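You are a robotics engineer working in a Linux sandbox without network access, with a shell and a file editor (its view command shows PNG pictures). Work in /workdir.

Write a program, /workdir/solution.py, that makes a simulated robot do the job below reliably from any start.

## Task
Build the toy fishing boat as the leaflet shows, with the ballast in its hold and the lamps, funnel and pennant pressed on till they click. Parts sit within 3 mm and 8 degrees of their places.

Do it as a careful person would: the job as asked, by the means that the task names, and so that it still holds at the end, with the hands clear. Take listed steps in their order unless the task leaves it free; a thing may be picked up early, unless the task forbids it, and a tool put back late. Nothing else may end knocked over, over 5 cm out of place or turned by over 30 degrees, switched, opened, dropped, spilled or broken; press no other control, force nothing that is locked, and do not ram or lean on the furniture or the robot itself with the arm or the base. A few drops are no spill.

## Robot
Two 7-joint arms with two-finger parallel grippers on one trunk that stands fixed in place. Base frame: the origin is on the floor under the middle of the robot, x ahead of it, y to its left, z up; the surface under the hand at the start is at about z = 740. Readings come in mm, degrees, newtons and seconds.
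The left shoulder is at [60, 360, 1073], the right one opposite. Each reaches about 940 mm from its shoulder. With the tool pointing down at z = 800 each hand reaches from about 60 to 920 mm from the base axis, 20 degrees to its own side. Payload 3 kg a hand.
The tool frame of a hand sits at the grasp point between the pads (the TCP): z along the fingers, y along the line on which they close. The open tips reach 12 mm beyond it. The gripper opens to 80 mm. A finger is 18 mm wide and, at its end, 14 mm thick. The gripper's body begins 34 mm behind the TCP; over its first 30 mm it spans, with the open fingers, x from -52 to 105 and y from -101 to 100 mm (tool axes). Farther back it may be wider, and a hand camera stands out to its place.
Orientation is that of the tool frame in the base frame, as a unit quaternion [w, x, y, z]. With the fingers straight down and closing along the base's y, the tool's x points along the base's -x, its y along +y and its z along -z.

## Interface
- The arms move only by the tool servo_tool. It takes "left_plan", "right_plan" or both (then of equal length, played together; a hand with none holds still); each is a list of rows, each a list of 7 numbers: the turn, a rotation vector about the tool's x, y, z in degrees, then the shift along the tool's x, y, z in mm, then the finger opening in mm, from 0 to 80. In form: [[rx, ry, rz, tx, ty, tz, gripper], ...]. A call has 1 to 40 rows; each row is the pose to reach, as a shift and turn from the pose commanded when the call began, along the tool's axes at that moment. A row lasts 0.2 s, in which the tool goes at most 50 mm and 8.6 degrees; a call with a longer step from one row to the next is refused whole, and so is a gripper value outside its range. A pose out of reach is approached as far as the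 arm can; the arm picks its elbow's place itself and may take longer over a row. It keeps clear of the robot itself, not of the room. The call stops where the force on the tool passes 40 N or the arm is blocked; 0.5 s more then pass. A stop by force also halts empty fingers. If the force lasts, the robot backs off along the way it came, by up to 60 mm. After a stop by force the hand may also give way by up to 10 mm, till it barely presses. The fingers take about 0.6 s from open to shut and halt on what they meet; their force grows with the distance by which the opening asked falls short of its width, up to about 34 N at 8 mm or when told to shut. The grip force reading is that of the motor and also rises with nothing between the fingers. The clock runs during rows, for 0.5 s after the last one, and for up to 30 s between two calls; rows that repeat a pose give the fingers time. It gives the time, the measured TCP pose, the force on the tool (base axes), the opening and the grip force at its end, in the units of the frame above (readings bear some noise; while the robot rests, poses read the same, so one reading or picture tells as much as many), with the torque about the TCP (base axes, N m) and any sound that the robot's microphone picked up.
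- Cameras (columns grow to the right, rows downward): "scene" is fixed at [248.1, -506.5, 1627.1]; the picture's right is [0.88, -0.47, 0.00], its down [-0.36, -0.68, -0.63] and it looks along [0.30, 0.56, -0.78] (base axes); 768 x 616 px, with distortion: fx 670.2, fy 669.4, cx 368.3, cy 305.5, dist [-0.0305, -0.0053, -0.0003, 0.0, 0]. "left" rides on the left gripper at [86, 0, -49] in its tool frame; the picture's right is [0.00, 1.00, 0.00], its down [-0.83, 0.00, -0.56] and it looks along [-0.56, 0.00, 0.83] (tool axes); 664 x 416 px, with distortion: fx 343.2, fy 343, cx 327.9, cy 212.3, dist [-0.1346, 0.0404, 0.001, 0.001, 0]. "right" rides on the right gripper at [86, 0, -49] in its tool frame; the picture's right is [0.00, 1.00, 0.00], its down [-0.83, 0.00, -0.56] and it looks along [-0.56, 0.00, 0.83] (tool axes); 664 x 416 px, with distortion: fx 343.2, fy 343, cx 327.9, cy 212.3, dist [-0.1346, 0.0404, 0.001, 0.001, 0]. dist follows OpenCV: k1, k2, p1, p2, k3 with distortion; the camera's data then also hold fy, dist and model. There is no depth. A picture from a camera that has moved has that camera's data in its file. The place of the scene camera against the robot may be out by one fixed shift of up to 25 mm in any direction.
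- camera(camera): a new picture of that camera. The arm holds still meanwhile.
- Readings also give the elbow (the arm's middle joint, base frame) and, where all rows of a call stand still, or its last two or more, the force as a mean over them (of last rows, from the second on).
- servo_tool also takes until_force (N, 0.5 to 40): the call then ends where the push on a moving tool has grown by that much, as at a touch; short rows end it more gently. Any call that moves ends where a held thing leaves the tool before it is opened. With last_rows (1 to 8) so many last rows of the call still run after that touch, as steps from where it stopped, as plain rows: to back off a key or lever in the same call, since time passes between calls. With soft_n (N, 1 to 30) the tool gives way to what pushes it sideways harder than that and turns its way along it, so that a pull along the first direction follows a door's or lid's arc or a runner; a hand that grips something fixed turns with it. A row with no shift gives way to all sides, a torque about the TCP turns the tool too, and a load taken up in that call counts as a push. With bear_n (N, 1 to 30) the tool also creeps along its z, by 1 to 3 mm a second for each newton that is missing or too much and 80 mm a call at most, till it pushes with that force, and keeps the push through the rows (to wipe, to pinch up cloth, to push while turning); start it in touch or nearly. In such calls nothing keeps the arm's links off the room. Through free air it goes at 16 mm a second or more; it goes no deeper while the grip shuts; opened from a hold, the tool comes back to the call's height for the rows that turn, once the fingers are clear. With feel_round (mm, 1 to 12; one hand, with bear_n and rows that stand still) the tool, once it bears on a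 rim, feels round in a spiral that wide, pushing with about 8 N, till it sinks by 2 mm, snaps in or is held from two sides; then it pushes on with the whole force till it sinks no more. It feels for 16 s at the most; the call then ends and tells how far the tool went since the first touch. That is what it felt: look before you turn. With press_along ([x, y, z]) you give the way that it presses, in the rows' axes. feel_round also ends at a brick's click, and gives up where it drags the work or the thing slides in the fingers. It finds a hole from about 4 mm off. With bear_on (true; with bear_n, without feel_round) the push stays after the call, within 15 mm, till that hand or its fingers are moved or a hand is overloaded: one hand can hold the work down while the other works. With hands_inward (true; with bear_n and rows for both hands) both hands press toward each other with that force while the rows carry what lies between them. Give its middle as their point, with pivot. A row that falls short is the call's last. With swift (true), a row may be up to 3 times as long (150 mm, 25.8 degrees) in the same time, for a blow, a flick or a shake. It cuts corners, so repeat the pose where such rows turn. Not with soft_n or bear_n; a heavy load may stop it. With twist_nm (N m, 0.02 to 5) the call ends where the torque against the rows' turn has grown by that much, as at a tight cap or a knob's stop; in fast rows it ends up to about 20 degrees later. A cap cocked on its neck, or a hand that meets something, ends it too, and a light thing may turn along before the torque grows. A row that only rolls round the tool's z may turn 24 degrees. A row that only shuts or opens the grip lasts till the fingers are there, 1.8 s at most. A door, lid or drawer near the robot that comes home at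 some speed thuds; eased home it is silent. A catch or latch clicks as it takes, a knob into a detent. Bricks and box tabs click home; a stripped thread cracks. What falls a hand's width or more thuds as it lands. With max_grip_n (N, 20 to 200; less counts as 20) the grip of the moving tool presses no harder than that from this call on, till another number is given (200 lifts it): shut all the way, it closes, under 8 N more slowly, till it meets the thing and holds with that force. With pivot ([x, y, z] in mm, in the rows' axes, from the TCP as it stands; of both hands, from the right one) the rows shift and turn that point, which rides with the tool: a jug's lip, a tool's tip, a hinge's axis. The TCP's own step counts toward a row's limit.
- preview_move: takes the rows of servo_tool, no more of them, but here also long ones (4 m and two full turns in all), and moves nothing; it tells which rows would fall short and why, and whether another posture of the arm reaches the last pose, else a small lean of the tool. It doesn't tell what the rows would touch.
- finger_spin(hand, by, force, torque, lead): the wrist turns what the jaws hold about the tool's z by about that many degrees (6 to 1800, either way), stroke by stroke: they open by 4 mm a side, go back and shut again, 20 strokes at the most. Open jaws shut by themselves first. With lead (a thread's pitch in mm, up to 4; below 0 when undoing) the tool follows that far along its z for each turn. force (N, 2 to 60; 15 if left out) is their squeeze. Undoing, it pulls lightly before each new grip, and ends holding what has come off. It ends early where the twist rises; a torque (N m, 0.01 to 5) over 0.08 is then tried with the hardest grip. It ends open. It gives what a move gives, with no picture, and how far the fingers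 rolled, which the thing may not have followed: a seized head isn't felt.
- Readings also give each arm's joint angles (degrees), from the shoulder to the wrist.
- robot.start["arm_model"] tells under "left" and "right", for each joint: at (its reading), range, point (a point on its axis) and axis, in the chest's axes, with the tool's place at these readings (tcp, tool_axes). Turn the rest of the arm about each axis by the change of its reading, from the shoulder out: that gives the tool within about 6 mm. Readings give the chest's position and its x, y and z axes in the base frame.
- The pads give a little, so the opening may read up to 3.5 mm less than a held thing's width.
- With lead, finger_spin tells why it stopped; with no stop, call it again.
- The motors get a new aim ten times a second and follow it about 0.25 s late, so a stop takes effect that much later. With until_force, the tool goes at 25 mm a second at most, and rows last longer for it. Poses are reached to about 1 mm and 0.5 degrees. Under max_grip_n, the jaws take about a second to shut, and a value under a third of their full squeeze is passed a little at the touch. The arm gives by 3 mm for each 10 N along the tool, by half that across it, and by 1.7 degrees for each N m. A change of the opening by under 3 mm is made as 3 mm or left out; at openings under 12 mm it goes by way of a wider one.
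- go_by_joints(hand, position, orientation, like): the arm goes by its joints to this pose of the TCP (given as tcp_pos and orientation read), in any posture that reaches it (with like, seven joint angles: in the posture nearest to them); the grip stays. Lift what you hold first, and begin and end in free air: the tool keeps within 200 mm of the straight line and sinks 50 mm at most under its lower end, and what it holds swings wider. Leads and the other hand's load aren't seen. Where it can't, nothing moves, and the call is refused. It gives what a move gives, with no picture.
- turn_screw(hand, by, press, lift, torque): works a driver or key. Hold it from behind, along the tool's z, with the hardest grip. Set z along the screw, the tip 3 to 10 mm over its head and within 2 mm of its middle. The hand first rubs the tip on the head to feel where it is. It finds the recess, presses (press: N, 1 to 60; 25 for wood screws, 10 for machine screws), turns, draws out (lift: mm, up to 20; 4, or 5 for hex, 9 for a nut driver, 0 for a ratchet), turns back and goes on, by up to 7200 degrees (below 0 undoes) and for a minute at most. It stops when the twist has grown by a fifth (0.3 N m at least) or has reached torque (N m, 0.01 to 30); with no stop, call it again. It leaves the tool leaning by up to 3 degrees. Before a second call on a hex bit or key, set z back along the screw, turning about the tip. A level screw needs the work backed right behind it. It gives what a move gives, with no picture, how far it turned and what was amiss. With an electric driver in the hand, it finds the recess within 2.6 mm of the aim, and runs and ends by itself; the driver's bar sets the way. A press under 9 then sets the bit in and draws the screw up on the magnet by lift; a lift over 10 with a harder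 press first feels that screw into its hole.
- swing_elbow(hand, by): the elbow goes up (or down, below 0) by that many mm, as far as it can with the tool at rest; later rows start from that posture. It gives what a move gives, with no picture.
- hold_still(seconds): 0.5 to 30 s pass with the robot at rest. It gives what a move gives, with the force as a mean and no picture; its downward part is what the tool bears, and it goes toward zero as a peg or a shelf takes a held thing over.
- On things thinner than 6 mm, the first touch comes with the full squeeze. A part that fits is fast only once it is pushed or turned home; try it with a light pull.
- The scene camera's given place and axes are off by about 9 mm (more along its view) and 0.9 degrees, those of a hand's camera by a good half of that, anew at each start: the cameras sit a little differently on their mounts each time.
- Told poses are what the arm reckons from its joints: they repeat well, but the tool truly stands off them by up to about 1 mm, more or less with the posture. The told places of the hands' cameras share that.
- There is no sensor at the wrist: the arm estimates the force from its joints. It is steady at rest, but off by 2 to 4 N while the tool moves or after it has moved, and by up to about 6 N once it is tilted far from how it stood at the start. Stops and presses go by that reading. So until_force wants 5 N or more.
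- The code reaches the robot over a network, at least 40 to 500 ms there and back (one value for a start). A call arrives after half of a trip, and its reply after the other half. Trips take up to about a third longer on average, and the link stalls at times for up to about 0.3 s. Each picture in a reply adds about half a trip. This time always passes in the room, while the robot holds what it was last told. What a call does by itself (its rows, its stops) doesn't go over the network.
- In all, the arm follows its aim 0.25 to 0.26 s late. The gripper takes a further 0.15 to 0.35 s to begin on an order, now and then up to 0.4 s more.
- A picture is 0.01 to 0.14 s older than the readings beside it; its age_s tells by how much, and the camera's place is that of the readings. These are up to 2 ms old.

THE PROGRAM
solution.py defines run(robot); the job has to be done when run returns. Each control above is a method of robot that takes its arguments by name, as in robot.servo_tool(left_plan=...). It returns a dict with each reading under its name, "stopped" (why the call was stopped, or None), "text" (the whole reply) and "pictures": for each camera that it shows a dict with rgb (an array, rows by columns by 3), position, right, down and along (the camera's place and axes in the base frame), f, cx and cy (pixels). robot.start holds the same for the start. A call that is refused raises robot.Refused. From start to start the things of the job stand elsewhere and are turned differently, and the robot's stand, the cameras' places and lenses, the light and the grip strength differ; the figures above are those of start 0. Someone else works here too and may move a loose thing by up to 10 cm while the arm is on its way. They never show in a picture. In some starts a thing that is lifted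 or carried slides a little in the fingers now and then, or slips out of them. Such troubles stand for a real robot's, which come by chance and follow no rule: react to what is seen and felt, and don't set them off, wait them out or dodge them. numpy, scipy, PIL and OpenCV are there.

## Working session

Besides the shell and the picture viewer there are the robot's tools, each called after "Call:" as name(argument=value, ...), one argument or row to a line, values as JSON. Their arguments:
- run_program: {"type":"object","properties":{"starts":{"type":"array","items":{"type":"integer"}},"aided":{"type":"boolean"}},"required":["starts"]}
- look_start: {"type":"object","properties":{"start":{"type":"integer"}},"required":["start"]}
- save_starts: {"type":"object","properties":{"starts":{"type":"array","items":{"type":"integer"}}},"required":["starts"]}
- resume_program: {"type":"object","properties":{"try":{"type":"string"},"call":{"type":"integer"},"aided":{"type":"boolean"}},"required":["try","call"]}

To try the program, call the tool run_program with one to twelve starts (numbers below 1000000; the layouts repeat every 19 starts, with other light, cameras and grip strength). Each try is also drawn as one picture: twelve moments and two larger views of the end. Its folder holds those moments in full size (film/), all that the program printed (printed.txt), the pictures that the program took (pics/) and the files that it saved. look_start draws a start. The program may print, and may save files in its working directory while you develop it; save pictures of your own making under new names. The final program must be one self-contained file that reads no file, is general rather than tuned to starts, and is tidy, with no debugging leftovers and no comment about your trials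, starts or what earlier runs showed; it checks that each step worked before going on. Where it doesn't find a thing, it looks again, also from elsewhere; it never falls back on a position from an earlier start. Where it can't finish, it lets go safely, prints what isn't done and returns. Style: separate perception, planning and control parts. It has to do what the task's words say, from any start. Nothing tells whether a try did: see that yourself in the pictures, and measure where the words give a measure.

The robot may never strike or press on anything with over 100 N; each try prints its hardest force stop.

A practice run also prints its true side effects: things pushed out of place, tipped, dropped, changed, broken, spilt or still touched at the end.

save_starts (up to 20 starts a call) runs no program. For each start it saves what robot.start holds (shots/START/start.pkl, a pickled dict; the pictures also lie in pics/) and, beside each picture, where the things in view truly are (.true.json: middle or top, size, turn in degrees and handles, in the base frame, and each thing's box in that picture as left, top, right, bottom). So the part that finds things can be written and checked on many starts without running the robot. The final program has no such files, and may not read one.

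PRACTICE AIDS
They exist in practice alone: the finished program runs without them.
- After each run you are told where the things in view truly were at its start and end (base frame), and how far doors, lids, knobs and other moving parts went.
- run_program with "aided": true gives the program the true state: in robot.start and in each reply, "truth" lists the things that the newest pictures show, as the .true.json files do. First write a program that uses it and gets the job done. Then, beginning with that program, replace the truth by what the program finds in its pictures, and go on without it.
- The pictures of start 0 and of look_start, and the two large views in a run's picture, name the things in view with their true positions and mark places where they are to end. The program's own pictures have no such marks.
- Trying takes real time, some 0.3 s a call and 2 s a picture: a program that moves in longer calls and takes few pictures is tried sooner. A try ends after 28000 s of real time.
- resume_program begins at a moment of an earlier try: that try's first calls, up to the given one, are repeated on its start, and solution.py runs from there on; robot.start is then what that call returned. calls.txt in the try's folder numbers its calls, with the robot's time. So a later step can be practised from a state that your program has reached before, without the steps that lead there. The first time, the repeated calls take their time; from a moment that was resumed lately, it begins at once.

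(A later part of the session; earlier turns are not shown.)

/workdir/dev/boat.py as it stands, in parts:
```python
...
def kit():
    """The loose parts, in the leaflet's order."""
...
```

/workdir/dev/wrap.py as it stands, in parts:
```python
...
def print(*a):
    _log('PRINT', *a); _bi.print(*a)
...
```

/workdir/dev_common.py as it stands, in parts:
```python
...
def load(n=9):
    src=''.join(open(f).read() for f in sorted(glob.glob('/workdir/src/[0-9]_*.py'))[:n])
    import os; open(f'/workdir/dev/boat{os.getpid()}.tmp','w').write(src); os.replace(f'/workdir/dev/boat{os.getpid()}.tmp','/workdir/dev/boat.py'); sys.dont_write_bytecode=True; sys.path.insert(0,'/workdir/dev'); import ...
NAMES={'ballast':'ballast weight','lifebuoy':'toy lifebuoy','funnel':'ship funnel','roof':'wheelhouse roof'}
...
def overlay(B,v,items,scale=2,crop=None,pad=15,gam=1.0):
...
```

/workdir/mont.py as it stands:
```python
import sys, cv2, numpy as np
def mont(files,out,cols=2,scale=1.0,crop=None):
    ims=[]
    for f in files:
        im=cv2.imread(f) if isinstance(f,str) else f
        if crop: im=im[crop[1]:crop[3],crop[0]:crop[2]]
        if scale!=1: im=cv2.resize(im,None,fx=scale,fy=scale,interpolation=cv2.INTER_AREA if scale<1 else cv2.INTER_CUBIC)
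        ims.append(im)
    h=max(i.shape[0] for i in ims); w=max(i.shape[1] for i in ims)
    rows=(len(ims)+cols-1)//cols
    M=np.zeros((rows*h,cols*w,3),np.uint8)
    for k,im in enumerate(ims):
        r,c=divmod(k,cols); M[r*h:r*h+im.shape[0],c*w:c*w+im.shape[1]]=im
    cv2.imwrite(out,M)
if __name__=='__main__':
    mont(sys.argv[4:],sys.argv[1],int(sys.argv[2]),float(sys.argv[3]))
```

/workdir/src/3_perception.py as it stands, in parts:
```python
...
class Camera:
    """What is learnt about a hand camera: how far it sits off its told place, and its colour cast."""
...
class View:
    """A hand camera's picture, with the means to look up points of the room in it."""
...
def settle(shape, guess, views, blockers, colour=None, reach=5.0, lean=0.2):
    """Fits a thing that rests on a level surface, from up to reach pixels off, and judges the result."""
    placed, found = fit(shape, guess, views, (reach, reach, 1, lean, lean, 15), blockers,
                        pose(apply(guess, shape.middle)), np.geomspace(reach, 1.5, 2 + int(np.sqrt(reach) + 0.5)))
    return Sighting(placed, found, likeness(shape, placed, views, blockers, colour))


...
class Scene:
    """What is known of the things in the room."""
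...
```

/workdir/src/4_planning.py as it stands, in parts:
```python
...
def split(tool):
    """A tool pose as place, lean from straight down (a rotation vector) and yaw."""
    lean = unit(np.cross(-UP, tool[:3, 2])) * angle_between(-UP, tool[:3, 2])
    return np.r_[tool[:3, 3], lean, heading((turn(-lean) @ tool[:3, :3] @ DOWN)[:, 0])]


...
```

Call:
run_program(
  starts=[2],
  aided=true,
)

```text
start 2: the program ran to its end; ended at 387 s after 168 calls; force stops 0; side effects: none; picture: runs/015_start2/film.png
truly, at the start (base frame, mm): ballast weight middle [543.0, -239.0, 750.0], turned -86.0 degrees; hatch cover middle [461.0, 56.0, 751.0], turned 71.0 degrees; deck house middle [371.0, 227.0, 752.0], turned -130.0 degrees; wheelhouse middle [615.0, 332.0, 753.0], turned -64.0 degrees; wheelhouse roof middle [694.0, 420.0, 744.0], turned -89.0 degrees; net drum middle [718.0, 221.0, 755.0], turned -64.0 degrees; toy lifebuoy middle [798.0, 337.0, 745.0], turned -75.0 degrees; mast middle [723.0, -178.0, 809.0], turned -103.0 degrees; lookout tub middle [761.0, -269.0, 747.0], turned -169.0 degrees; roof lamp middle [679.0, -249.0, 747.0], turned -138.0 degrees; port lamp middle [464.0, 150.0, 747.0], turned 50.0 degrees; starboard lamp middle [429.0, -15.0, 747.0], turned 126.0 degrees; ship funnel middle [784.0, 25.0, 752.0], turned 11.0 degrees; toy hull middle [610.0, 50.0, 809.0], turned -90.0 degrees; mast block middle [723.0, -178.0, 754.0], turned -103.0 degrees
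truly, at the end (base frame, mm): ballast weight middle [611.0, -18.0, 779.0], turned -90.0 degrees; hatch cover middle [584.0, -4.0, 808.0], turned -75.0 degrees; deck house middle [371.0, 227.0, 752.0], turned -130.0 degrees; wheelhouse middle [615.0, 332.0, 753.0], turned -64.0 degrees; wheelhouse roof middle [694.0, 420.0, 744.0], turned -89.0 degrees; net drum middle [718.0, 221.0, 755.0], turned -64.0 degrees; toy lifebuoy middle [798.0, 337.0, 745.0], turned -75.0 degrees; mast middle [723.0, -178.0, 809.0], turned -103.0 degrees; lookout tub middle [761.0, -269.0, 747.0], turned -169.0 degrees; roof lamp middle [679.0, -249.0, 747.0], turned -138.0 degrees; port lamp middle [653.0, 44.0, 807.0], turned -16.0 degrees; starboard lamp middle [569.0, 44.0, 807.0], turned 95.0 degrees; ship funnel middle [784.0, 25.0, 752.0], turned 11.0 degrees; pennant middle [450.0, -194.0, 745.0], turned 27.0 degrees
ballast: it is not where it was
ballast: it is not where it was
hatch cover: the right arm was stopped: stopped in row 24 (right hand): the held thing left the tool; the commanded pose is now the measured one
Not done: hatch cover, net drum, lifebuoy, deck house, funnel, wheelhouse, roof, roof lamp, mast, lookout tub, pennant
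calls 168 pictures 48 clock 386.9 real 229
```

```bash
cd /workdir && grep -v "   servo" runs/015_start2/log.txt | cut -c1-210 | head -150
```

```text
   0    0.0 route right to [ 370. -420. 1100.] y-0 t0 rows 11 top 1100 (0.0s)
   1    3.3 route left to [ 430.  350. 1070.] y-0 t15 rows 7 top 1070 (0.0s)
   3    5.5 look l (1.2s)
   3    5.5 route left to [ 690.  350. 1070.] y-0 t15 rows 10 top 1070 (0.0s)
   5    8.5 look l (0.7s)
   5    8.5 route left to [ 670.  130. 1070.] y-0 t15 rows 9 top 1070 (0.0s)
   7   11.3 look l (1.0s)
   7   11.3 route left to [ 430.  110. 1070.] y-0 t15 rows 10 top 1070 (0.0s)
   9   14.2 look l (0.6s)
   9   14.2 route left to [ 370.  420. 1100.] y-0 t0 rows 12 top 1100 (0.0s)
  10   17.6 route right to [ 430. -280. 1070.] y-0 t15 rows 7 top 1100 (0.0s)
  12   19.8 look r (0.7s)
  12   19.8 route right to [ 690. -280. 1070.] y-0 t15 rows 10 top 1070 (0.0s)
  14   22.8 look r (1.0s)
  14   22.8 route right to [ 660.  -60. 1070.] y-0 t15 rows 9 top 1070 (0.0s)
  16   25.6 look r (0.6s)
  16   25.6 route right to [ 430.  -20. 1070.] y-0 t15 rows 9 top 1070 (0.0s)
  18   28.5 look r (0.8s)
  18   28.5 route right to [549.7 103.6 943.9] y-45 t-10 rows 15 top 1070 (0.0s)
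  20   36.3 look r (0.9s)
  20   36.3 route right to [607.2  -8.5 955.8] y90 t0 rows 22 top 956 (0.1s)
  22   41.7 look r (0.9s)
  22   41.7 route right to [576.1  51.6 962. ] y170 t30 rows 17 top 962 (0.0s)
  24   46.1 look r (0.7s)
  24   46.1 route right to [ 370. -420. 1100.] y-0 t0 rows 34 top 1100 (0.0s)
  26   54.6 route left to [549.7 -11.3 943.9] y45 t-10 rows 22 top 1100 (0.0s)
  28   59.9 look l (1.0s)
  28   59.9 route left to [607.2 100.8 955.8] y-90 t0 rows 22 top 956 (0.1s)
  30   65.3 look l (1.0s)
  30   65.3 route left to [576.1  40.7 962. ] y-170 t30 rows 17 top 962 (0.0s)
  32   69.7 look l (0.6s)
  32   69.7 calibrate True [610.04  50.6  798.34] -89.89 [array([ 7.48,  6.68, -3.37,  0.3 ,  0.23, -0.31]), array([ 0.69,  3.52, -0.56,  0.42,  0.27,  0.07])] (1.2s)
  32   69.7 find deck house True [371.55 227.73 740.04] up 1.0 (0.8s)
  32   69.7 find hatch cover True [461.08  56.34 741.38] up 1.0 (0.6s)
  32   69.7 find net drum True [719.2  222.34 739.94] up 1.0 (0.6s)
  32   69.7 find wheelhouse True [614.58 332.37 740.21] up 1.0 (0.6s)
  32   69.7 find roof True [694.96 420.8  740.47] up 1.0 (0.5s)
  32   69.7 find ballast True [ 543.41 -237.96  740.87] up 1.0 (1.3s)
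  32   69.7 find mast True [ 724.6  -177.18  747.72] up 1.0 (1.9s)
  32   69.7 find funnel True [766.11  22.19 751.21] up 0.0 (3.5s)
  32   69.7 find lifebuoy True [798.67 338.33 740.56] up 1.0 (1.6s)
  32   69.7 find pennant True [ 430.15 -185.73  750.25] up -0.2 (6.5s)
  32   69.7 find lookout tub True [ 761.68 -268.47  739.75] up 1.0 (1.8s)
  32   69.7 find starboard lamp True [434.26 -23.78 746.8 ] up -0.0 (1.5s)
  32   69.7 find port lamp True [456.07 144.46 746.78] up 0.0 (1.8s)
  32   69.7 find roof lamp True [ 688.19 -240.48  746.74] up 0.0 (4.8s)
  32   69.7 next_move == ballast right cost 5.4 w5.6 [ 543.4 -238.   765. ] y93 t-12 > [610.2 -16.4 794.4] y90 t-12 final True (0.8s)
  32   69.7 route left to [ 370.  420. 1100.] y-0 t0 rows 34 top 1100 (0.1s)
  34  108.0 route right to [ 544.6 -259.8  867.7] y93 t-12 rows 24 top 1102 (0.1s)
  37  114.2 look r (0.8s)
  37  114.2 settle e0.86 c0.36 (0.0s)
  37  114.2 recognise ballast True [ 543.16 -238.99  740.03] ERR [0.16 0.02 0.03] tilt 0/0 yaw -86.0/93 (0.1s)
  39  115.9 look r (0.6s)
  39  115.9 settle e0.11 c0.00 (0.0s)
  39  115.9 find ballast False  (0.2s)
  39  115.9 recognise ballast False [ 543.13 -238.7   739.6 ] ERR [-49.87 -24.69  -0.4 ] tilt 0/0 yaw -83.0/93 (0.3s)
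  39  115.9 PRINT ballast: it is not where it was
  39  115.9 route right to [ 547.8 -238.   985.2] y-0 t25 rows 25 top 985 (0.1s)
  42  122.9 look r (0.6s)
  42  122.9 route right to [ 545.6 -241.7  985.2] y-60 t25 rows 14 top 986 (0.0s)
  44  126.7 look r (0.6s)
  44  126.7 route right to [ 545.6 -234.2  985.2] y60 t25 rows 25 top 985 (0.1s)
  47  133.2 look r (0.5s)
  47  133.2 find ballast True [ 593.93 -213.75  739.98] up 1.0 (0.4s)
  47  133.2 next_move == ballast right cost 4.1 w5.6 [ 593.9 -213.8  764.1] y96 t-12 > [610.2 -16.4 794.4] y90 t-12 final True (0.7s)
  47  133.2 route right to [ 596.4 -235.4  866.8] y96 t-12 rows 15 top 985 (0.1s)
  49  138.3 look r (0.6s)
  49  138.3 settle e0.93 c0.45 (0.0s)
  49  138.3 recognise ballast True [ 593.26 -213.59  739.87] ERR [ 0.27  0.41 -0.13] tilt 0/0 yaw -83.0/97 (0.1s)
  51  140.0 look r (0.9s)
  51  140.0 settle e0.61 c0.20 (0.0s)
  51  140.0 find ballast False  (0.2s)
  51  140.0 recognise ballast False [ 593.25 -213.64  740.05] ERR [0.25 0.36 0.05] tilt 0/0 yaw -83.0/97 (0.3s)
  51  140.0 PRINT ballast: it is not where it was
  51  140.0 route right to [ 598.3 -213.8  985.2] y-0 t25 rows 25 top 985 (0.1s)
  54  147.1 look r (0.6s)
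  54  147.1 route right to [ 596.1 -217.5  985.2] y-60 t25 rows 14 top 985 (0.1s)
  56  151.0 look r (0.9s)
  56  151.0 route right to [ 596.1 -210.   985.2] y60 t25 rows 25 top 986 (0.1s)
  59  157.6 look r (0.7s)
  59  157.6 find ballast True [ 594.21 -213.9   739.85] up 1.0 (0.4s)
  59  157.6 next_move == ballast right cost 4.1 w5.6 [ 594.2 -213.9  764.1] y97 t-12 > [610.2 -16.4 794.6] y90 t-12 final True (1.0s)
  59  157.6 route right to [ 596.7 -235.6  866.8] y97 t-12 rows 15 top 985 (0.1s)
  61  163.0 look r (1.0s)
  61  163.0 settle e0.88 c0.45 (0.0s)
  61  163.0 recognise ballast True [ 593.2  -213.54  739.85] ERR [ 0.2   0.45 -0.15] tilt 0/0 yaw -83.0/97 (0.0s)
  63  164.6 look r (0.6s)
  63  164.6 settle e0.67 c0.22 (0.0s)
  63  164.6 find ballast False  (0.3s)
  63  164.6 recognise ballast True [ 593.26 -213.74  740.25] ERR [0.27 0.25 0.25] tilt 0/0 yaw -83.0/97 (0.4s)
  67  172.4 route right to [610.1 -16.7 857.8] y90 t-12 rows 10 top 858 (0.1s)
  69  175.3 look r (0.6s)
  69  175.3 find_in_hand ballast e0.64 c0.39 change [-0.21  0.04 -0.04] [-0.    0.65  0.04] ERR [ 0.32 -0.03  0.07] tilt 0/1 yaw -90.0/90 (0.1s)
  69  175.3 track_hull True [609.75  49.04 797.75] -89.80  (0.0s)
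  71  176.9 look r (0.6s)
  71  176.9 find_in_hand ballast e0.57 c0.35 change [ 0.2   0.04 -0.06] [ 0.05  0.09 -0.09] ERR [0.07 0.   0.48] tilt 0/1 yaw -90.0/90 (0.3s)
  71  176.9 track_hull True [609.81  49.08 797.72] -89.77  (0.1s)
  72  183.2 over seat [-0.06  0.34 -0.43]
  75  187.2 look r (0.6s)
  75  187.2 check_fitted ballast e0.67 c0.00 off seat [  -0.52    0.63   -0.62    0.1     0.75 -179.66] ERR [ 0.62 -0.41  0.19] tilt 0/0 yaw -90.0/91 (0.0s)
  75  187.2 next_move == starboard lamp right cost 9.5 w14 [426.3 -12.9 756.5] y126 t40 > [ 520.  -343.8  759.7] y90 t-30 final False (0.8s)
  75  187.2 route right to [386.3  41.5 836.9] y126 t40 rows 14 top 847 (0.1s)
  77  191.8 look r (0.6s)
  77  191.8 settle e0.70 c0.93 (0.0s)
  77  191.8 find starboard lamp False  (0.1s)
  77  191.8 recognise starboard lamp True [434.27 -23.69 746.94] ERR [-0.48 -0.64 -0.06] tilt 91/90 yaw 126.0/-66 (0.2s)
  79  193.6 look r (0.8s)
  79  193.6 settle e0.89 c0.90 (0.0s)
  79  193.6 recognise starboard lamp True [434.68 -23.04 747.52] ERR [-0.26 -0.12  0.53] tilt 91/90 yaw 126.0/-56 (0.1s)
  83  201.2 route right to [ 520.  -343.3  789.6] y90 t-30 rows 23 top 900 (0.2s)
  87  214.0 next_move == starboard lamp right cost 1.3 w14 [ 520.9 -338.9  757.1] y-15 t12 > [567.8  42.9 814.8] y165 t12 final True (0.9s)
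  87  214.0 route right to [ 542.  -344.6  859.8] y-15 t12 rows 22 top 860 (0.1s)
  89  220.2 look r (0.9s)
  89  220.2 settle e0.85 c0.95 (0.0s)
  89  220.2 find starboard lamp False  (0.2s)
  89  220.2 recognise starboard lamp True [ 521.9  -341.19  739.99] ERR [ 0.9  -1.19 -0.11] tilt 0/0 yaw -89.0/-90 (0.2s)
  91  222.0 look r (0.6s)
  91  222.0 settle e0.82 c0.92 (0.0s)
  91  222.0 recognise starboard lamp True [ 522.05 -341.41  739.97] ERR [ 1.04 -1.4  -0.13] tilt 0/0 yaw -89.0/-92 (0.1s)
  95  229.4 route right to [567.8  42.9 858.6] y165 t12 rows 33 top 859 (0.2s)
  98  237.7 look r (0.7s)
  98  237.7 find_in_hand starboard lamp e0.58 c0.87 change [-0.5   0.01 -0.14] [-0.04 -0.57 -0.05] ERR [-0.81 -0.08 -0.33] tilt 1/0 yaw 95.0/90 (0.2s)
  98  237.7 track_hull True [609.47  49.47 797.47] -90.01  (0.0s)
 102  241.4 look r (0.6s)
 102  241.4 find_in_hand starboard lamp e0.51 c0.87 change [-0.   -0.06 -0.01] [-0.01 -0.01  0.  ] ERR [-1.75 -0.41 -0.61] tilt 1/0 yaw 95.0/90 (0.2s)
 102  241.4 track_hull True [609.41  49.36 797.45] -90.00  (0.1s)
 103  244.0 over seat [-0.17 -0.25  6.45]
 103  244.0 over seat [-0.17 -0.25  6.45]
 105  245.2 look r (0.6s)
 105  245.2 find_in_hand starboard lamp e0.48 c0.88 change [-0.07 -0.01 -0.03] [-0.   -0.07 -0.  ] ERR [-0.9  -0.59 -0.09] tilt 2/0 yaw 96.0/90 (0.2s)
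 105  245.2 track_hull True [609.51  49.31 797.46] -89.96  (0.1s)
 107  249.6 over seat [-0.09 -0.13  0.87]
 112  258.7 look r (0.8s)
 112  258.7 check_fitted starboard lamp e0.92 c0.89 off seat [  0.07  -0.11  -0.39  -0.41  -0.43 179.77] ERR [-0.63 -0.71  0.05] tilt 0/1 yaw 95.0/90 (0.0s)
 112  258.7 next_move == port lamp left cost 10.7 w20 [462.9 151.8 755.4] y-37 t15 > [450.  399.4 755.6] y2 t15 final False (2.2s)
 112  258.7 route right to [ 370. -420. 1100.] y-0 t0 rows 34 top 1100 (0.1s)
 114  269.4 route left to [484.6 135.5 856.8] y-37 t15 rows 20 top 1100 (0.1s)
 116  274.3 look l (0.6s)
 116  274.3 settle e0.57 c0.93 (0.0s)
 116  274.3 find port lamp True [458.88 143.81 746.88] up -0.0 (0.1s)
 116  274.3 recognise port lamp True [458.88 143.81 746.88] ERR [ 1.02  1.58 -0.12] tilt 91/90 yaw 50.0/62 (0.2s)
 118  276.1 look l (0.6s)
 118  276.1 settle e0.69 c0.94 (0.0s)
 118  276.1 recognise port lamp True [458.9  143.87 746.72] ERR [ 1.13  1.56 -0.28] tilt 91/90 yaw 50.0/56 (0.1s)
 121  282.6 route left to [450.5 399.4 785.4] y2 t15 rows 10 top 785 (0.1s)
 125  292.5 next_move == port lamp left cost 6.3 w14 [449.3 402.1 756.4] y-88 t-29 > [458.4 399.3 758. ] y-0 t49 final False (1.3s)
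 125  292.5 route left to [447.7 453.  848.2] y-88 t-29 rows 20 top 848 (0.1s)
 127  298.8 look l (1.0s)
 127  298.8 settle e0.69 c0.86 (0.0s)
 127  298.8 find port lamp True [449.07 390.22 746.92] up 0.0 (0.1s)
```

View /workdir/runs/015_start2/film.png

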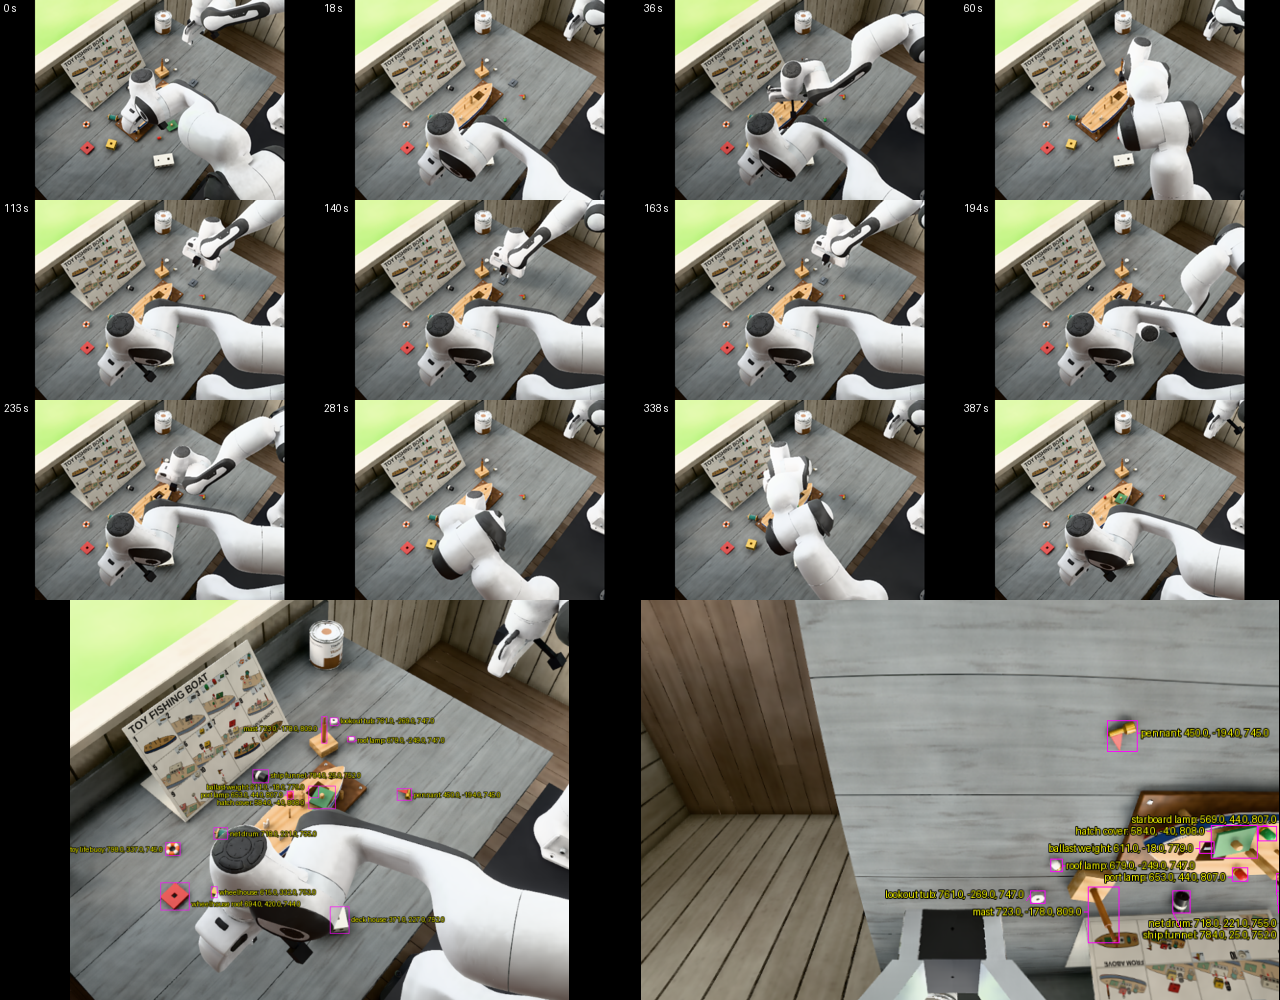

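```bash
cd /workdir && tail -52 runs/015_start2/log.txt | grep -v settle | cut -c1-230; grep "servo" runs/015_start2/log.txt | sed -n '/^  9[89]/,/^ 112/p' | cut -c1-200
```

```text
 139  324.0 find port lamp False  (0.1s)
 139  324.0 recognise port lamp True [453.57 399.87 739.99] ERR [ 0.57  0.87 -0.11] tilt 0/0 yaw 14.0/-1 (0.1s)
 140  325.8    servo l 4  [460.7, 398.0, 790.9] F [-0.7, 0.5, 0.4] w 27.8 q [-34  18  25 146 -19  30   8]
 141  325.8 look l (0.6s)
 141  325.8 recognise port lamp True [454.03 399.65 740.54] ERR [1.03 0.65 0.44] tilt 0/0 yaw 14.0/0 (0.1s)
 142  327.1    servo l 2  [461.5, 399.9, 792.3] F [-0.9, 0.5, 0.5] w 27.8 q [-34  18  25 146 -18  31   8]
 143  330.5    servo l 14 7.0 [454.6, 398.9, 758.1] F [-1.3, 0.2, 0.4] w 27.8 q [-30  23  21 146 -24  26  13]
 144  331.9    servo l 2  [454.7, 398.9, 758.1] F [-1.3, 0.3, 0.4] w 13.0 q [-30  23  21 146 -24  26  13]
 145  333.5    servo l 5  [453.8, 399.1, 788.4] F [-2.3, 0.2, -0.8] w 13.0 q [-33  18  25 147 -18  30   8]
 145  333.5 route left to [652.   43.1 858.7] y-30 t12 rows 20 top 894 (0.2s)
 146  338.4    servo l 21  [652.9, 42.4, 858.9] F [-0.7, 0.2, -0.1] w 13.0 q [  2  49  35  84 -28  68  13]
 147  338.4 look l (1.1s)
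 147  338.4 find_in_hand port lamp e0.56 c0.71 change [ 1.59 -0.14  0.24] [0.03 2.36 0.01] ERR [0.13 2.12 1.25] tilt 1/2 yaw -16.0/-30 (0.2s)
 147  338.4 track_hull True [610.7   51.07 798.16] -89.90  (0.0s)
 148  340.2    servo l 4  [654.4, 43.9, 828.8] F [-1.0, 0.3, -0.8] w 13.0 q [  2  50  33  86 -29  63  14]
 149  340.2 look l (0.7s)
 149  340.2 find_in_hand port lamp e0.44 c0.70 change [ 0.01  0.01 -0.03] [-0.01  0.02 -0.01] ERR [0.42 1.75 0.99] tilt 3/0 yaw -16.0/-30 (0.2s)
 149  340.2 track_hull True [610.97  51.17 798.15] -89.89  (0.1s)
 150  341.6    servo l 2  [654.4, 43.8, 828.8] F [-0.8, 0.3, -0.5] w 13.0 q [  2  50  33  86 -29  63  14]
 151  342.6    servo l 2  [653.8, 43.2, 829.0] F [-1.2, 0.6, -0.1] w 13.0 q [  2  50  33  86 -29  63  14]
 152  345.4    servo l 13 7.0 [653.5, 43.5, 818.0] F [-0.9, 0.5, 1.1] w 13.0 q [  3  51  33  86 -30  62  14] stopped in row 11 (left hand): the force on the tool changed by as much as was asked; the commanded pose now l
 152  345.4 over seat [-0.47  0.11  2.15]
 153  347.9    servo l 13 16 [654.2, 43.6, 816.5] F [-1.5, 1.0, -0.6] w 13.0 q [  3  51  32  86 -30  62  14] heard: snap stopped in row 9 (left hand): the force on the tool changed by as much as was asked; the commanded pose now l
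 154  349.1    servo l 2  [654.8, 42.6, 816.5] F [-1.0, 0.4, 0.5] w 28.1 q [  3  52  32  86 -30  62  14]
 155  351.1    servo l 7  [662.4, 38.6, 871.8] F [-1.0, 0.6, -0.3] w 28.1 q [  3  48  34  83 -27  67  13]
 156  351.1 look l (0.7s)
 156  351.1 check_fitted port lamp e0.67 c0.67 off seat [-0.01  0.11  0.75  0.32  0.46 60.15] ERR [0.09 1.17 1.79] tilt 0/1 yaw -16.0/-30 (0.0s)
 156  351.1 next_move == hatch cover right cost 0.1 w12 [461.1  56.3 766.4] y-154 t-0 > [611.1 -15.8 818.1] y45 t-0 final True (0.4s)
 156  351.1 route left to [ 370.  420. 1100.] y-0 t0 rows 24 top 1100 (0.1s)
 157  357.1    servo l 24  [369.1, 419.0, 1099.2] F [-1.3, 0.0, -0.3] w 28.1 q [-26 -46  13 154  10  72 -20]
 158  357.9    servo l 1  [369.5, 418.9, 1099.1] F [-1.2, 0.0, -0.2] w 28.1 q [-26 -46  13 154  10  72 -20]
 158  357.9 route right to [461.1  56.3 871.4] y-154 t-0 rows 38 top 1101 (0.1s)
 159  363.6    servo r 24  [442.3, -37.8, 1100.7] F [1.8, 0.1, -0.2] w 24.9 q [  68  -11  -26  125   -5   65 -121]
 160  367.1    servo r 15  [460.0, 57.0, 871.1] F [2.4, 0.4, -0.5] w 24.9 q [  70   24  -24  121   16   38 -171]
 161  367.1 look r (0.7s)
 161  367.1 recognise hatch cover True [461.11  54.85 740.32] ERR [ 0.09 -1.16  0.82] tilt 0/0 yaw 71.0/71 (0.1s)
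 162  368.8    servo r 4  [459.8, 55.3, 800.7] F [1.0, 1.6, -0.4] w 24.9 q [  67   32  -20  120   21   31 -175]
 163  368.8 look r (0.7s)
 163  368.8 recognise hatch cover True [460.75  55.02 740.74] ERR [-0.26 -1.    1.24] tilt 0/0 yaw 71.0/72 (0.1s)
 164  372.5    servo r 14 7.0 [460.0, 56.2, 766.9] F [2.9, 0.5, 0.4] w 24.9 q [  65   37  -17  118   22   28 -176]
 165  373.9    servo r 2  [460.0, 56.3, 767.0] F [2.7, 0.8, 0.4] w 10.4 q [  65   37  -17  118   22   28 -176]
 166  375.4    servo r 5  [460.3, 56.2, 796.3] F [0.6, 1.1, 0.8] w 10.4 q [  67   33  -20  120   22   31 -175]
 166  375.4 route right to [610.7 -16.2 859.1] y45 t-0 rows 30 top 894 (0.5s)
 167  381.5    servo r 24  [584.6, -4.8, 894.3] F [0.7, 1.7, -0.2] w 0.0 q [ 77  38 -48 107  36  51 -60] stopped in row 24 (right hand): the held thing left the tool; the commanded pose is now the measured one
 167  381.5 PRINT hatch cover: the right arm was stopped: stopped in row 24 (right hand): the held thing left the tool; the commanded pose is now the measured one
 167  381.5 route right to [ 370. -420. 1100.] y-0 t0 rows 23 top 1100 (0.1s)
 168  386.9    servo r 24  [369.4, -419.9, 1100.3] F [1.4, 0.4, 0.8] w 0.0 q [ 42 -61 -41 151 -36  84  23]
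 168  386.9 PRINT Not done: hatch cover, net drum, lifebuoy, deck house, funnel, wheelhouse, roof, roof lamp, mast, lookout tub, pennant
 168  386.9 PRINT calls 168 pictures 48 clock 386.9 real 229
  99  239.5    servo r 4  [566.7, 44.6, 827.8] F [2.0, 0.8, -0.1] w 12.8 q [  54   36  -15  110   -4   29 -119]
 100  240.5    servo r 2  [567.2, 43.5, 827.7] F [3.8, 0.8, 1.2] w 12.8 q [  54   36  -15  110   -4   29 -119]
 101  241.4    servo r 2  [566.7, 44.5, 827.9] F [3.3, 0.5, 1.0] w 12.8 q [  54   36  -15  110   -4   29 -119]
 103  244.0    servo r 13 7.0 [566.7, 44.1, 821.4] F [3.3, 0.8, 0.3] w 12.8 q [  54   36  -15  110   -5   28 -118] stopped in row 8 (right hand): the force on the tool changed by as much as was asked;
 104  245.2    servo r 3  [566.4, 44.0, 828.3] F [3.3, 0.6, 0.1] w 12.8 q [  54   35  -15  110   -5   29 -118]
 106  246.7    servo r 2  [566.6, 44.1, 828.1] F [3.3, 1.7, 0.6] w 12.8 q [  54   35  -15  110   -5   29 -118]
 107  249.6    servo r 13 7.0 [566.7, 43.7, 815.7] F [1.6, -0.3, 1.7] w 12.8 q [  54   37  -14  110   -5   28 -118] stopped in row 12 (right hand): the force on the tool changed by as much as was aske
 108  252.1    servo r 13 16 [566.8, 43.9, 815.7] F [1.6, 0.7, 1.8] w 12.8 q [  54   37  -14  110   -5   28 -118] stopped in row 9 (right hand): the force on the tool changed by as much as was asked; 
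 109  255.3    servo r 13 22 [566.5, 43.9, 814.3] F [1.5, 0.5, 2.2] w 12.8 q [  53   37  -14  110   -6   27 -117] heard: snap stopped in row 13 (right hand): the force on the tool changed by as much a
 110  256.7    servo r 2  [567.5, 44.6, 814.2] F [2.6, 1.3, 0.8] w 27.8 q [  53   37  -14  110   -6   27 -117]
 111  258.7    servo r 7  [555.3, 47.9, 867.7] F [2.9, -0.7, 1.0] w 27.8 q [  55   30  -14  112   -7   32 -116]
 113  266.6    servo r 24  [441.3, -240.0, 1101.2] F [2.7, 0.0, 0.6] w 27.8 q [ 39 -31 -18 144 -14  63 -34]
 114  269.4    servo r 11  [368.7, -419.4, 1101.2] F [1.7, 1.2, 0.5] w 27.8 q [ 12 -47 -19 153 -15  73   3]
 115  274.3    servo l 21  [483.5, 134.6, 857.2] F [-0.8, 0.3, 1.0] w 36.2 q [-25  27  54 129 -30  54  13]
 117  276.1    servo l 4  [472.0, 146.0, 789.8] F [-0.1, 0.0, 0.2] w 36.2 q [-21  35  46 130 -38  47  22]
 119  279.6    servo l 13 7.0 [465.8, 150.8, 755.7] F [0.4, -0.5, -0.2] w 36.2 q [-18  38  42 130 -42  44  24]
 120  281.0    servo l 2  [465.8, 150.8, 755.7] F [0.3, -0.5, -0.2] w 19.7 q [-18  38  42 130 -42  44  24]
 121  282.6    servo l 5  [465.8, 150.9, 786.0] F [0.1, 0.7, -1.0] w 19.7 q [-22  35  46 132 -39  46  22]
 122  285.5    servo l 11  [450.4, 398.7, 785.5] F [-1.1, -0.5, 1.2] w 19.7 q [-49  22  39 145 -28  36  17]
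 123  289.1    servo l 16 5 [449.9, 397.6, 755.9] F [-0.7, 0.3, 0.8] w 19.4 q [-46  28  34 143 -35  33  21] stopped in row 15 (left hand): the force on the tool changed by as much as was asked; the co
 124  290.6    servo l 2  [449.9, 397.6, 755.8] F [-0.8, 0.0, 1.0] w 33.6 q [-46  28  34 143 -35  33  21]
 125  292.5    servo l 7  [464.0, 398.3, 809.0] F [-0.1, 0.9, -0.8] w 33.6 q [-51  20  43 144 -24  39  14]
 126  298.8    servo l 21  [448.4, 452.6, 849.0] F [-1.4, 0.2, 0.4] w 27.5 q [-104   34   74  150  -12   35 -106]
 128  300.5    servo l 4  [449.9, 419.2, 787.1] F [-0.5, 0.6, 0.2] w 27.5 q [ -86   38   58  150  -17   25 -104]
 130  301.8    servo l 2  [450.1, 419.7, 788.1] F [-0.2, 0.5, -0.2] w 27.5 q [ -86   39   58  149  -18   27 -105]
 131  305.0    servo l 13 7.0 [449.7, 403.3, 757.8] F [-1.6, -0.2, 0.1] w 27.5 q [ -78   42   51  148  -20   21 -103]
 132  306.4    servo l 2  [449.7, 403.4, 757.8] F [-1.6, 0.1, 0.1] w 12.8 q [ -78   42   51  148  -20   21 -103]
 133  307.9    servo l 5  [450.1, 403.1, 787.1] F [-1.1, 0.1, -0.7] w 12.8 q [ -84   38   58  150  -18   24 -103]
 134  313.4    servo l 24  [458.4, 397.8, 789.3] F [0.3, 1.2, -0.2] w 12.8 q [-27  37  24 118 -16  79   9]
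 135  317.2    servo l 17 5 [459.0, 398.9, 759.9] F [0.0, 1.5, -0.5] w 12.8 q [-28  41  23 116 -18  78  10] stopped in row 16 (left hand): the force on the tool changed by as much as was asked; the co
 136  318.5    servo l 2  [459.0, 398.9, 759.9] F [0.0, 1.8, -1.2] w 27.8 q [-28  41  23 116 -18  78  10]
 137  320.5    servo l 7  [500.1, 398.8, 794.6] F [-0.7, 0.8, 0.1] w 27.8 q [-26  41  24 108 -16  85   9]
 138  324.0    servo l 10  [474.5, 398.4, 861.3] F [-0.8, 0.1, 0.0] w 27.8 q [-34   7  29 145  -7  41   0]
 140  325.8    servo l 4  [460.7, 398.0, 790.9] F [-0.7, 0.5, 0.4] w 27.8 q [-34  18  25 146 -19  30   8]
 142  327.1    servo l 2  [461.5, 399.9, 792.3] F [-0.9, 0.5, 0.5] w 27.8 q [-34  18  25 146 -18  31   8]
 143  330.5    servo l 14 7.0 [454.6, 398.9, 758.1] F [-1.3, 0.2, 0.4] w 27.8 q [-30  23  21 146 -24  26  13]
 144  331.9    servo l 2  [454.7, 398.9, 758.1] F [-1.3, 0.3, 0.4] w 13.0 q [-30  23  21 146 -24  26  13]
 145  333.5    servo l 5  [453.8, 399.1, 788.4] F [-2.3, 0.2, -0.8] w 13.0 q [-33  18  25 147 -18  30   8]
 146  338.4    servo l 21  [652.9, 42.4, 858.9] F [-0.7, 0.2, -0.1] w 13.0 q [  2  49  35  84 -28  68  13]
 148  340.2    servo l 4  [654.4, 43.9, 828.8] F [-1.0, 0.3, -0.8] w 13.0 q [  2  50  33  86 -29  63  14]
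 150  341.6    servo l 2  [654.4, 43.8, 828.8] F [-0.8, 0.3, -0.5] w 13.0 q [  2  50  33  86 -29  63  14]
 151  342.6    servo l 2  [653.8, 43.2, 829.0] F [-1.2, 0.6, -0.1] w 13.0 q [  2  50  33  86 -29  63  14]
 152  345.4    servo l 13 7.0 [653.5, 43.5, 818.0] F [-0.9, 0.5, 1.1] w 13.0 q [  3  51  33  86 -30  62  14] stopped in row 11 (left hand): the force on the tool changed by as much as was asked; the c
 153  347.9    servo l 13 16 [654.2, 43.6, 816.5] F [-1.5, 1.0, -0.6] w 13.0 q [  3  51  32  86 -30  62  14] heard: snap stopped in row 9 (left hand): the force on the tool changed by as much as was a
 154  349.1    servo l 2  [654.8, 42.6, 816.5] F [-1.0, 0.4, 0.5] w 28.1 q [  3  52  32  86 -30  62  14]
 155  351.1    servo l 7  [662.4, 38.6, 871.8] F [-1.0, 0.6, -0.3] w 28.1 q [  3  48  34  83 -27  67  13]
 157  357.1    servo l 24  [369.1, 419.0, 1099.2] F [-1.3, 0.0, -0.3] w 28.1 q [-26 -46  13 154  10  72 -20]
 158  357.9    servo l 1  [369.5, 418.9, 1099.1] F [-1.2, 0.0, -0.2] w 28.1 q [-26 -46  13 154  10  72 -20]
 159  363.6    servo r 24  [442.3, -37.8, 1100.7] F [1.8, 0.1, -0.2] w 24.9 q [  68  -11  -26  125   -5   65 -121]
 160  367.1    servo r 15  [460.0, 57.0, 871.1] F [2.4, 0.4, -0.5] w 24.9 q [  70   24  -24  121   16   38 -171]
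 162  368.8    servo r 4  [459.8, 55.3, 800.7] F [1.0, 1.6, -0.4] w 24.9 q [  67   32  -20  120   21   31 -175]
 164  372.5    servo r 14 7.0 [460.0, 56.2, 766.9] F [2.9, 0.5, 0.4] w 24.9 q [  65   37  -17  118   22   28 -176]
 165  373.9    servo r 2  [460.0, 56.3, 767.0] F [2.7, 0.8, 0.4] w 10.4 q [  65   37  -17  118   22   28 -176]
 166  375.4    servo r 5  [460.3, 56.2, 796.3] F [0.6, 1.1, 0.8] w 10.4 q [  67   33  -20  120   22   31 -175]
 167  381.5    servo r 24  [584.6, -4.8, 894.3] F [0.7, 1.7, -0.2] w 0.0 q [ 77  38 -48 107  36  51 -60] stopped in row 24 (right hand): the held thing left the tool; the commanded pose is now the mea
 168  386.9    servo r 24  [369.4, -419.9, 1100.3] F [1.4, 0.4, 0.8] w 0.0 q [ 42 -61 -41 151 -36  84  23]
```

```bash
cd /workdir && ls runs/015_start2/pics | tail -4; cat runs/015_start2/pics/163_right.json; cat >> dev_common.py <<'E'

class Run:
    def __init__(s,B,name):
        s.B=B; s.dir=glob.glob(f'/workdir/runs/{name}*')[0]; s.P={p['call']:p for p in pickle.load(open(s.dir+'/pics.pkl','rb'))}; s.K={p.name:p for p in B.kit()}
        s.cams={}
        for p in s.P.values(): s.cams[p['side']]=B.Camera(p['error'],p['cast'])
    def view(s,n):
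        p=s.P[n]; j=json.load(open(f"{s.dir}/pics/{n:03d}_{p['side']}.json")); j['rgb']=cv2.imread(f"{s.dir}/pics/{n:03d}_{p['side']}.png")[...,::-1].copy()
        return s.B.View(j,s.cams[p['side']],p['width']+.6)
    def scene(s,n):
        B=s.B; p=s.P[n]; sc=B.Scene(); sc.fixed={k:p[m] for k,m in((B.HULL,'hull'),(B.BLOCK,'block'),(B.LEAFLET,'leaflet')) if p[m] is not None}
        sc.loose={s.K[k]:T for k,T in p['loose'].items()}; sc.fitted={s.K[k]:T for k,T in p['fitted'].items()}; return sc
E
cat > t9.py <<'E'
from dev_common import *
import mont
B=load(); R=Run(B,'015'); ims=[]
for n,name in ((161,'hatch cover'),(163,'hatch cover'),(49,'ballast'),(51,'ballast')):
    v=R.view(n); sc=R.scene(n); p=R.K[name]; print(R.P[n]['truth'].get(NAMES.get(name,name)))
    f=B.settle(p.shape,sc.loose[p],[v],[],p.colour,5); ims.append(overlay(B,v,[(p.shape,f.pose)],3,gam=.6))
mont.mont(ims,'v/a.png',2)
E
python3 t9.py
```

```text
191_right.json
191_right.png
193_right.json
193_right.pngcat: runs/015_start2/pics/163_right.json: No such file or directory
Traceback (most recent call last):
  File "/workdir/t9.py", line 5, in <module>
    v=R.view(n); sc=R.scene(n); p=R.K[name]; print(R.P[n]['truth'].get(NAMES.get(name,name)))
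  File "/workdir/dev_common.py", line 43, in view
    p=s.P[n]; j=json.load(open(f"{s.dir}/pics/{n:03d}_{p['side']}.json")); j['rgb']=cv2.imread(f"{s.dir}/pics/{n:03d}_{p['side']}.png")[...,::-1].copy()
                          ~~~~^^^^^^^^^^^^^^^^^^^^^^^^^^^^^^^^^^^^^^^^^^
FileNotFoundError: [Errno 2] No such file or directory: '/workdir/runs/015_start2/pics/161_right.json'
```

View /workdir/v/a.png

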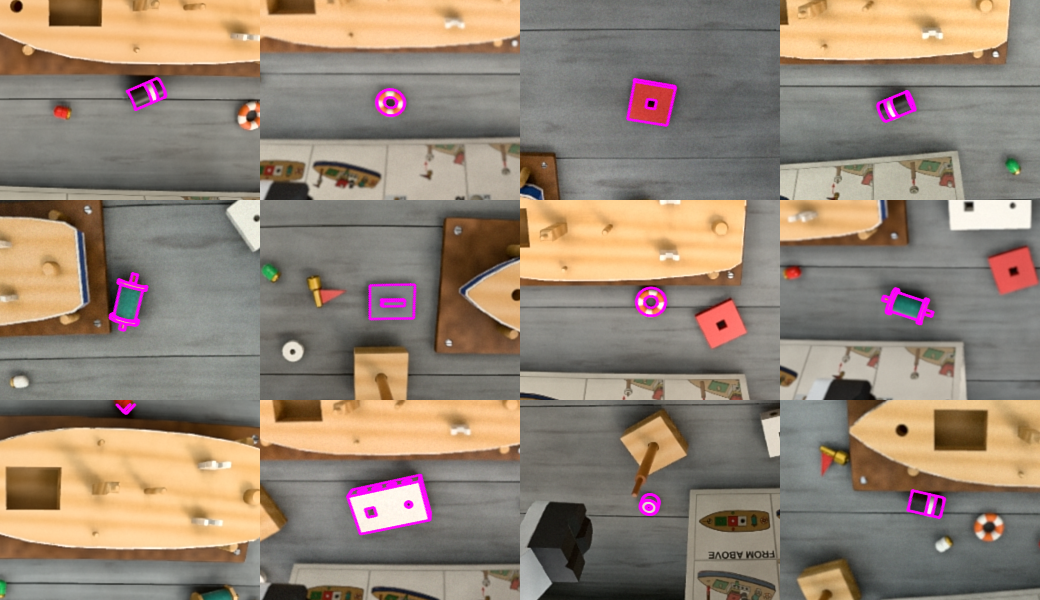

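```bash
cd /workdir && head -8 runs/015_start2/calls.txt | cut -c1-150; tail -4 runs/015_start2/calls.txt | cut -c1-150; python3 - <<'E'
s=open('dev_common.py').read()
s=s.replace("        s.cams={}\n","        s.cams={}; F=[f[:-4] for f in sorted(glob.glob(s.dir+'/pics/*.png'),key=lambda f:int(f.split('/')[-1].split('_')[0])) if '/000_' not in f]; s.F=dict(zip(s.P,F[-len(s.P):]))\n")
s=s.replace("""open(f"{s.dir}/pics/{n:03d}_{p['side']}.json")""","open(s.F[n]+'.json')").replace('''f"{s.dir}/pics/{n:03d}_{p['side']}.png"''',"s.F[n]+'.png'")
open('dev_common.py','w').write(s)
E
python3 t9.py
```

```text
1 3.3 s servo_tool
2 5.5 s servo_tool
3 5.6 s camera
4 8.5 s servo_tool
5 8.6 s camera
6 11.3 s servo_tool
7 11.4 s camera
8 14.2 s servo_tool
165 373.9 s servo_tool
166 375.4 s servo_tool
167 381.5 s servo_tool
168 386.9 s servo_tool
{'name': 'hatch cover', 'centre': [461.0, 56.0, 751.0], 'size': [58.0, 48.0, 23.0], 'yaw': 71.0, 'tilt': 0, 'foot_top_z': [740.0, 763.0]}
{'name': 'hatch cover', 'centre': [461.0, 56.0, 751.0], 'size': [58.0, 48.0, 23.0], 'yaw': 71.0, 'tilt': 0, 'foot_top_z': [740.0, 763.0]}
{'name': 'ballast weight', 'centre': [593.0, -214.0, 750.0], 'size': [50.0, 38.0, 20.0], 'yaw': -83.0, 'tilt': 0, 'foot_top_z': [740.0, 760.0]}
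{'name': 'ballast weight', 'centre': [593.0, -214.0, 750.0], 'size': [50.0, 38.0, 20.0], 'yaw': -83.0, 'tilt': 0, 'foot_top_z': [740.0, 760.0]}
```

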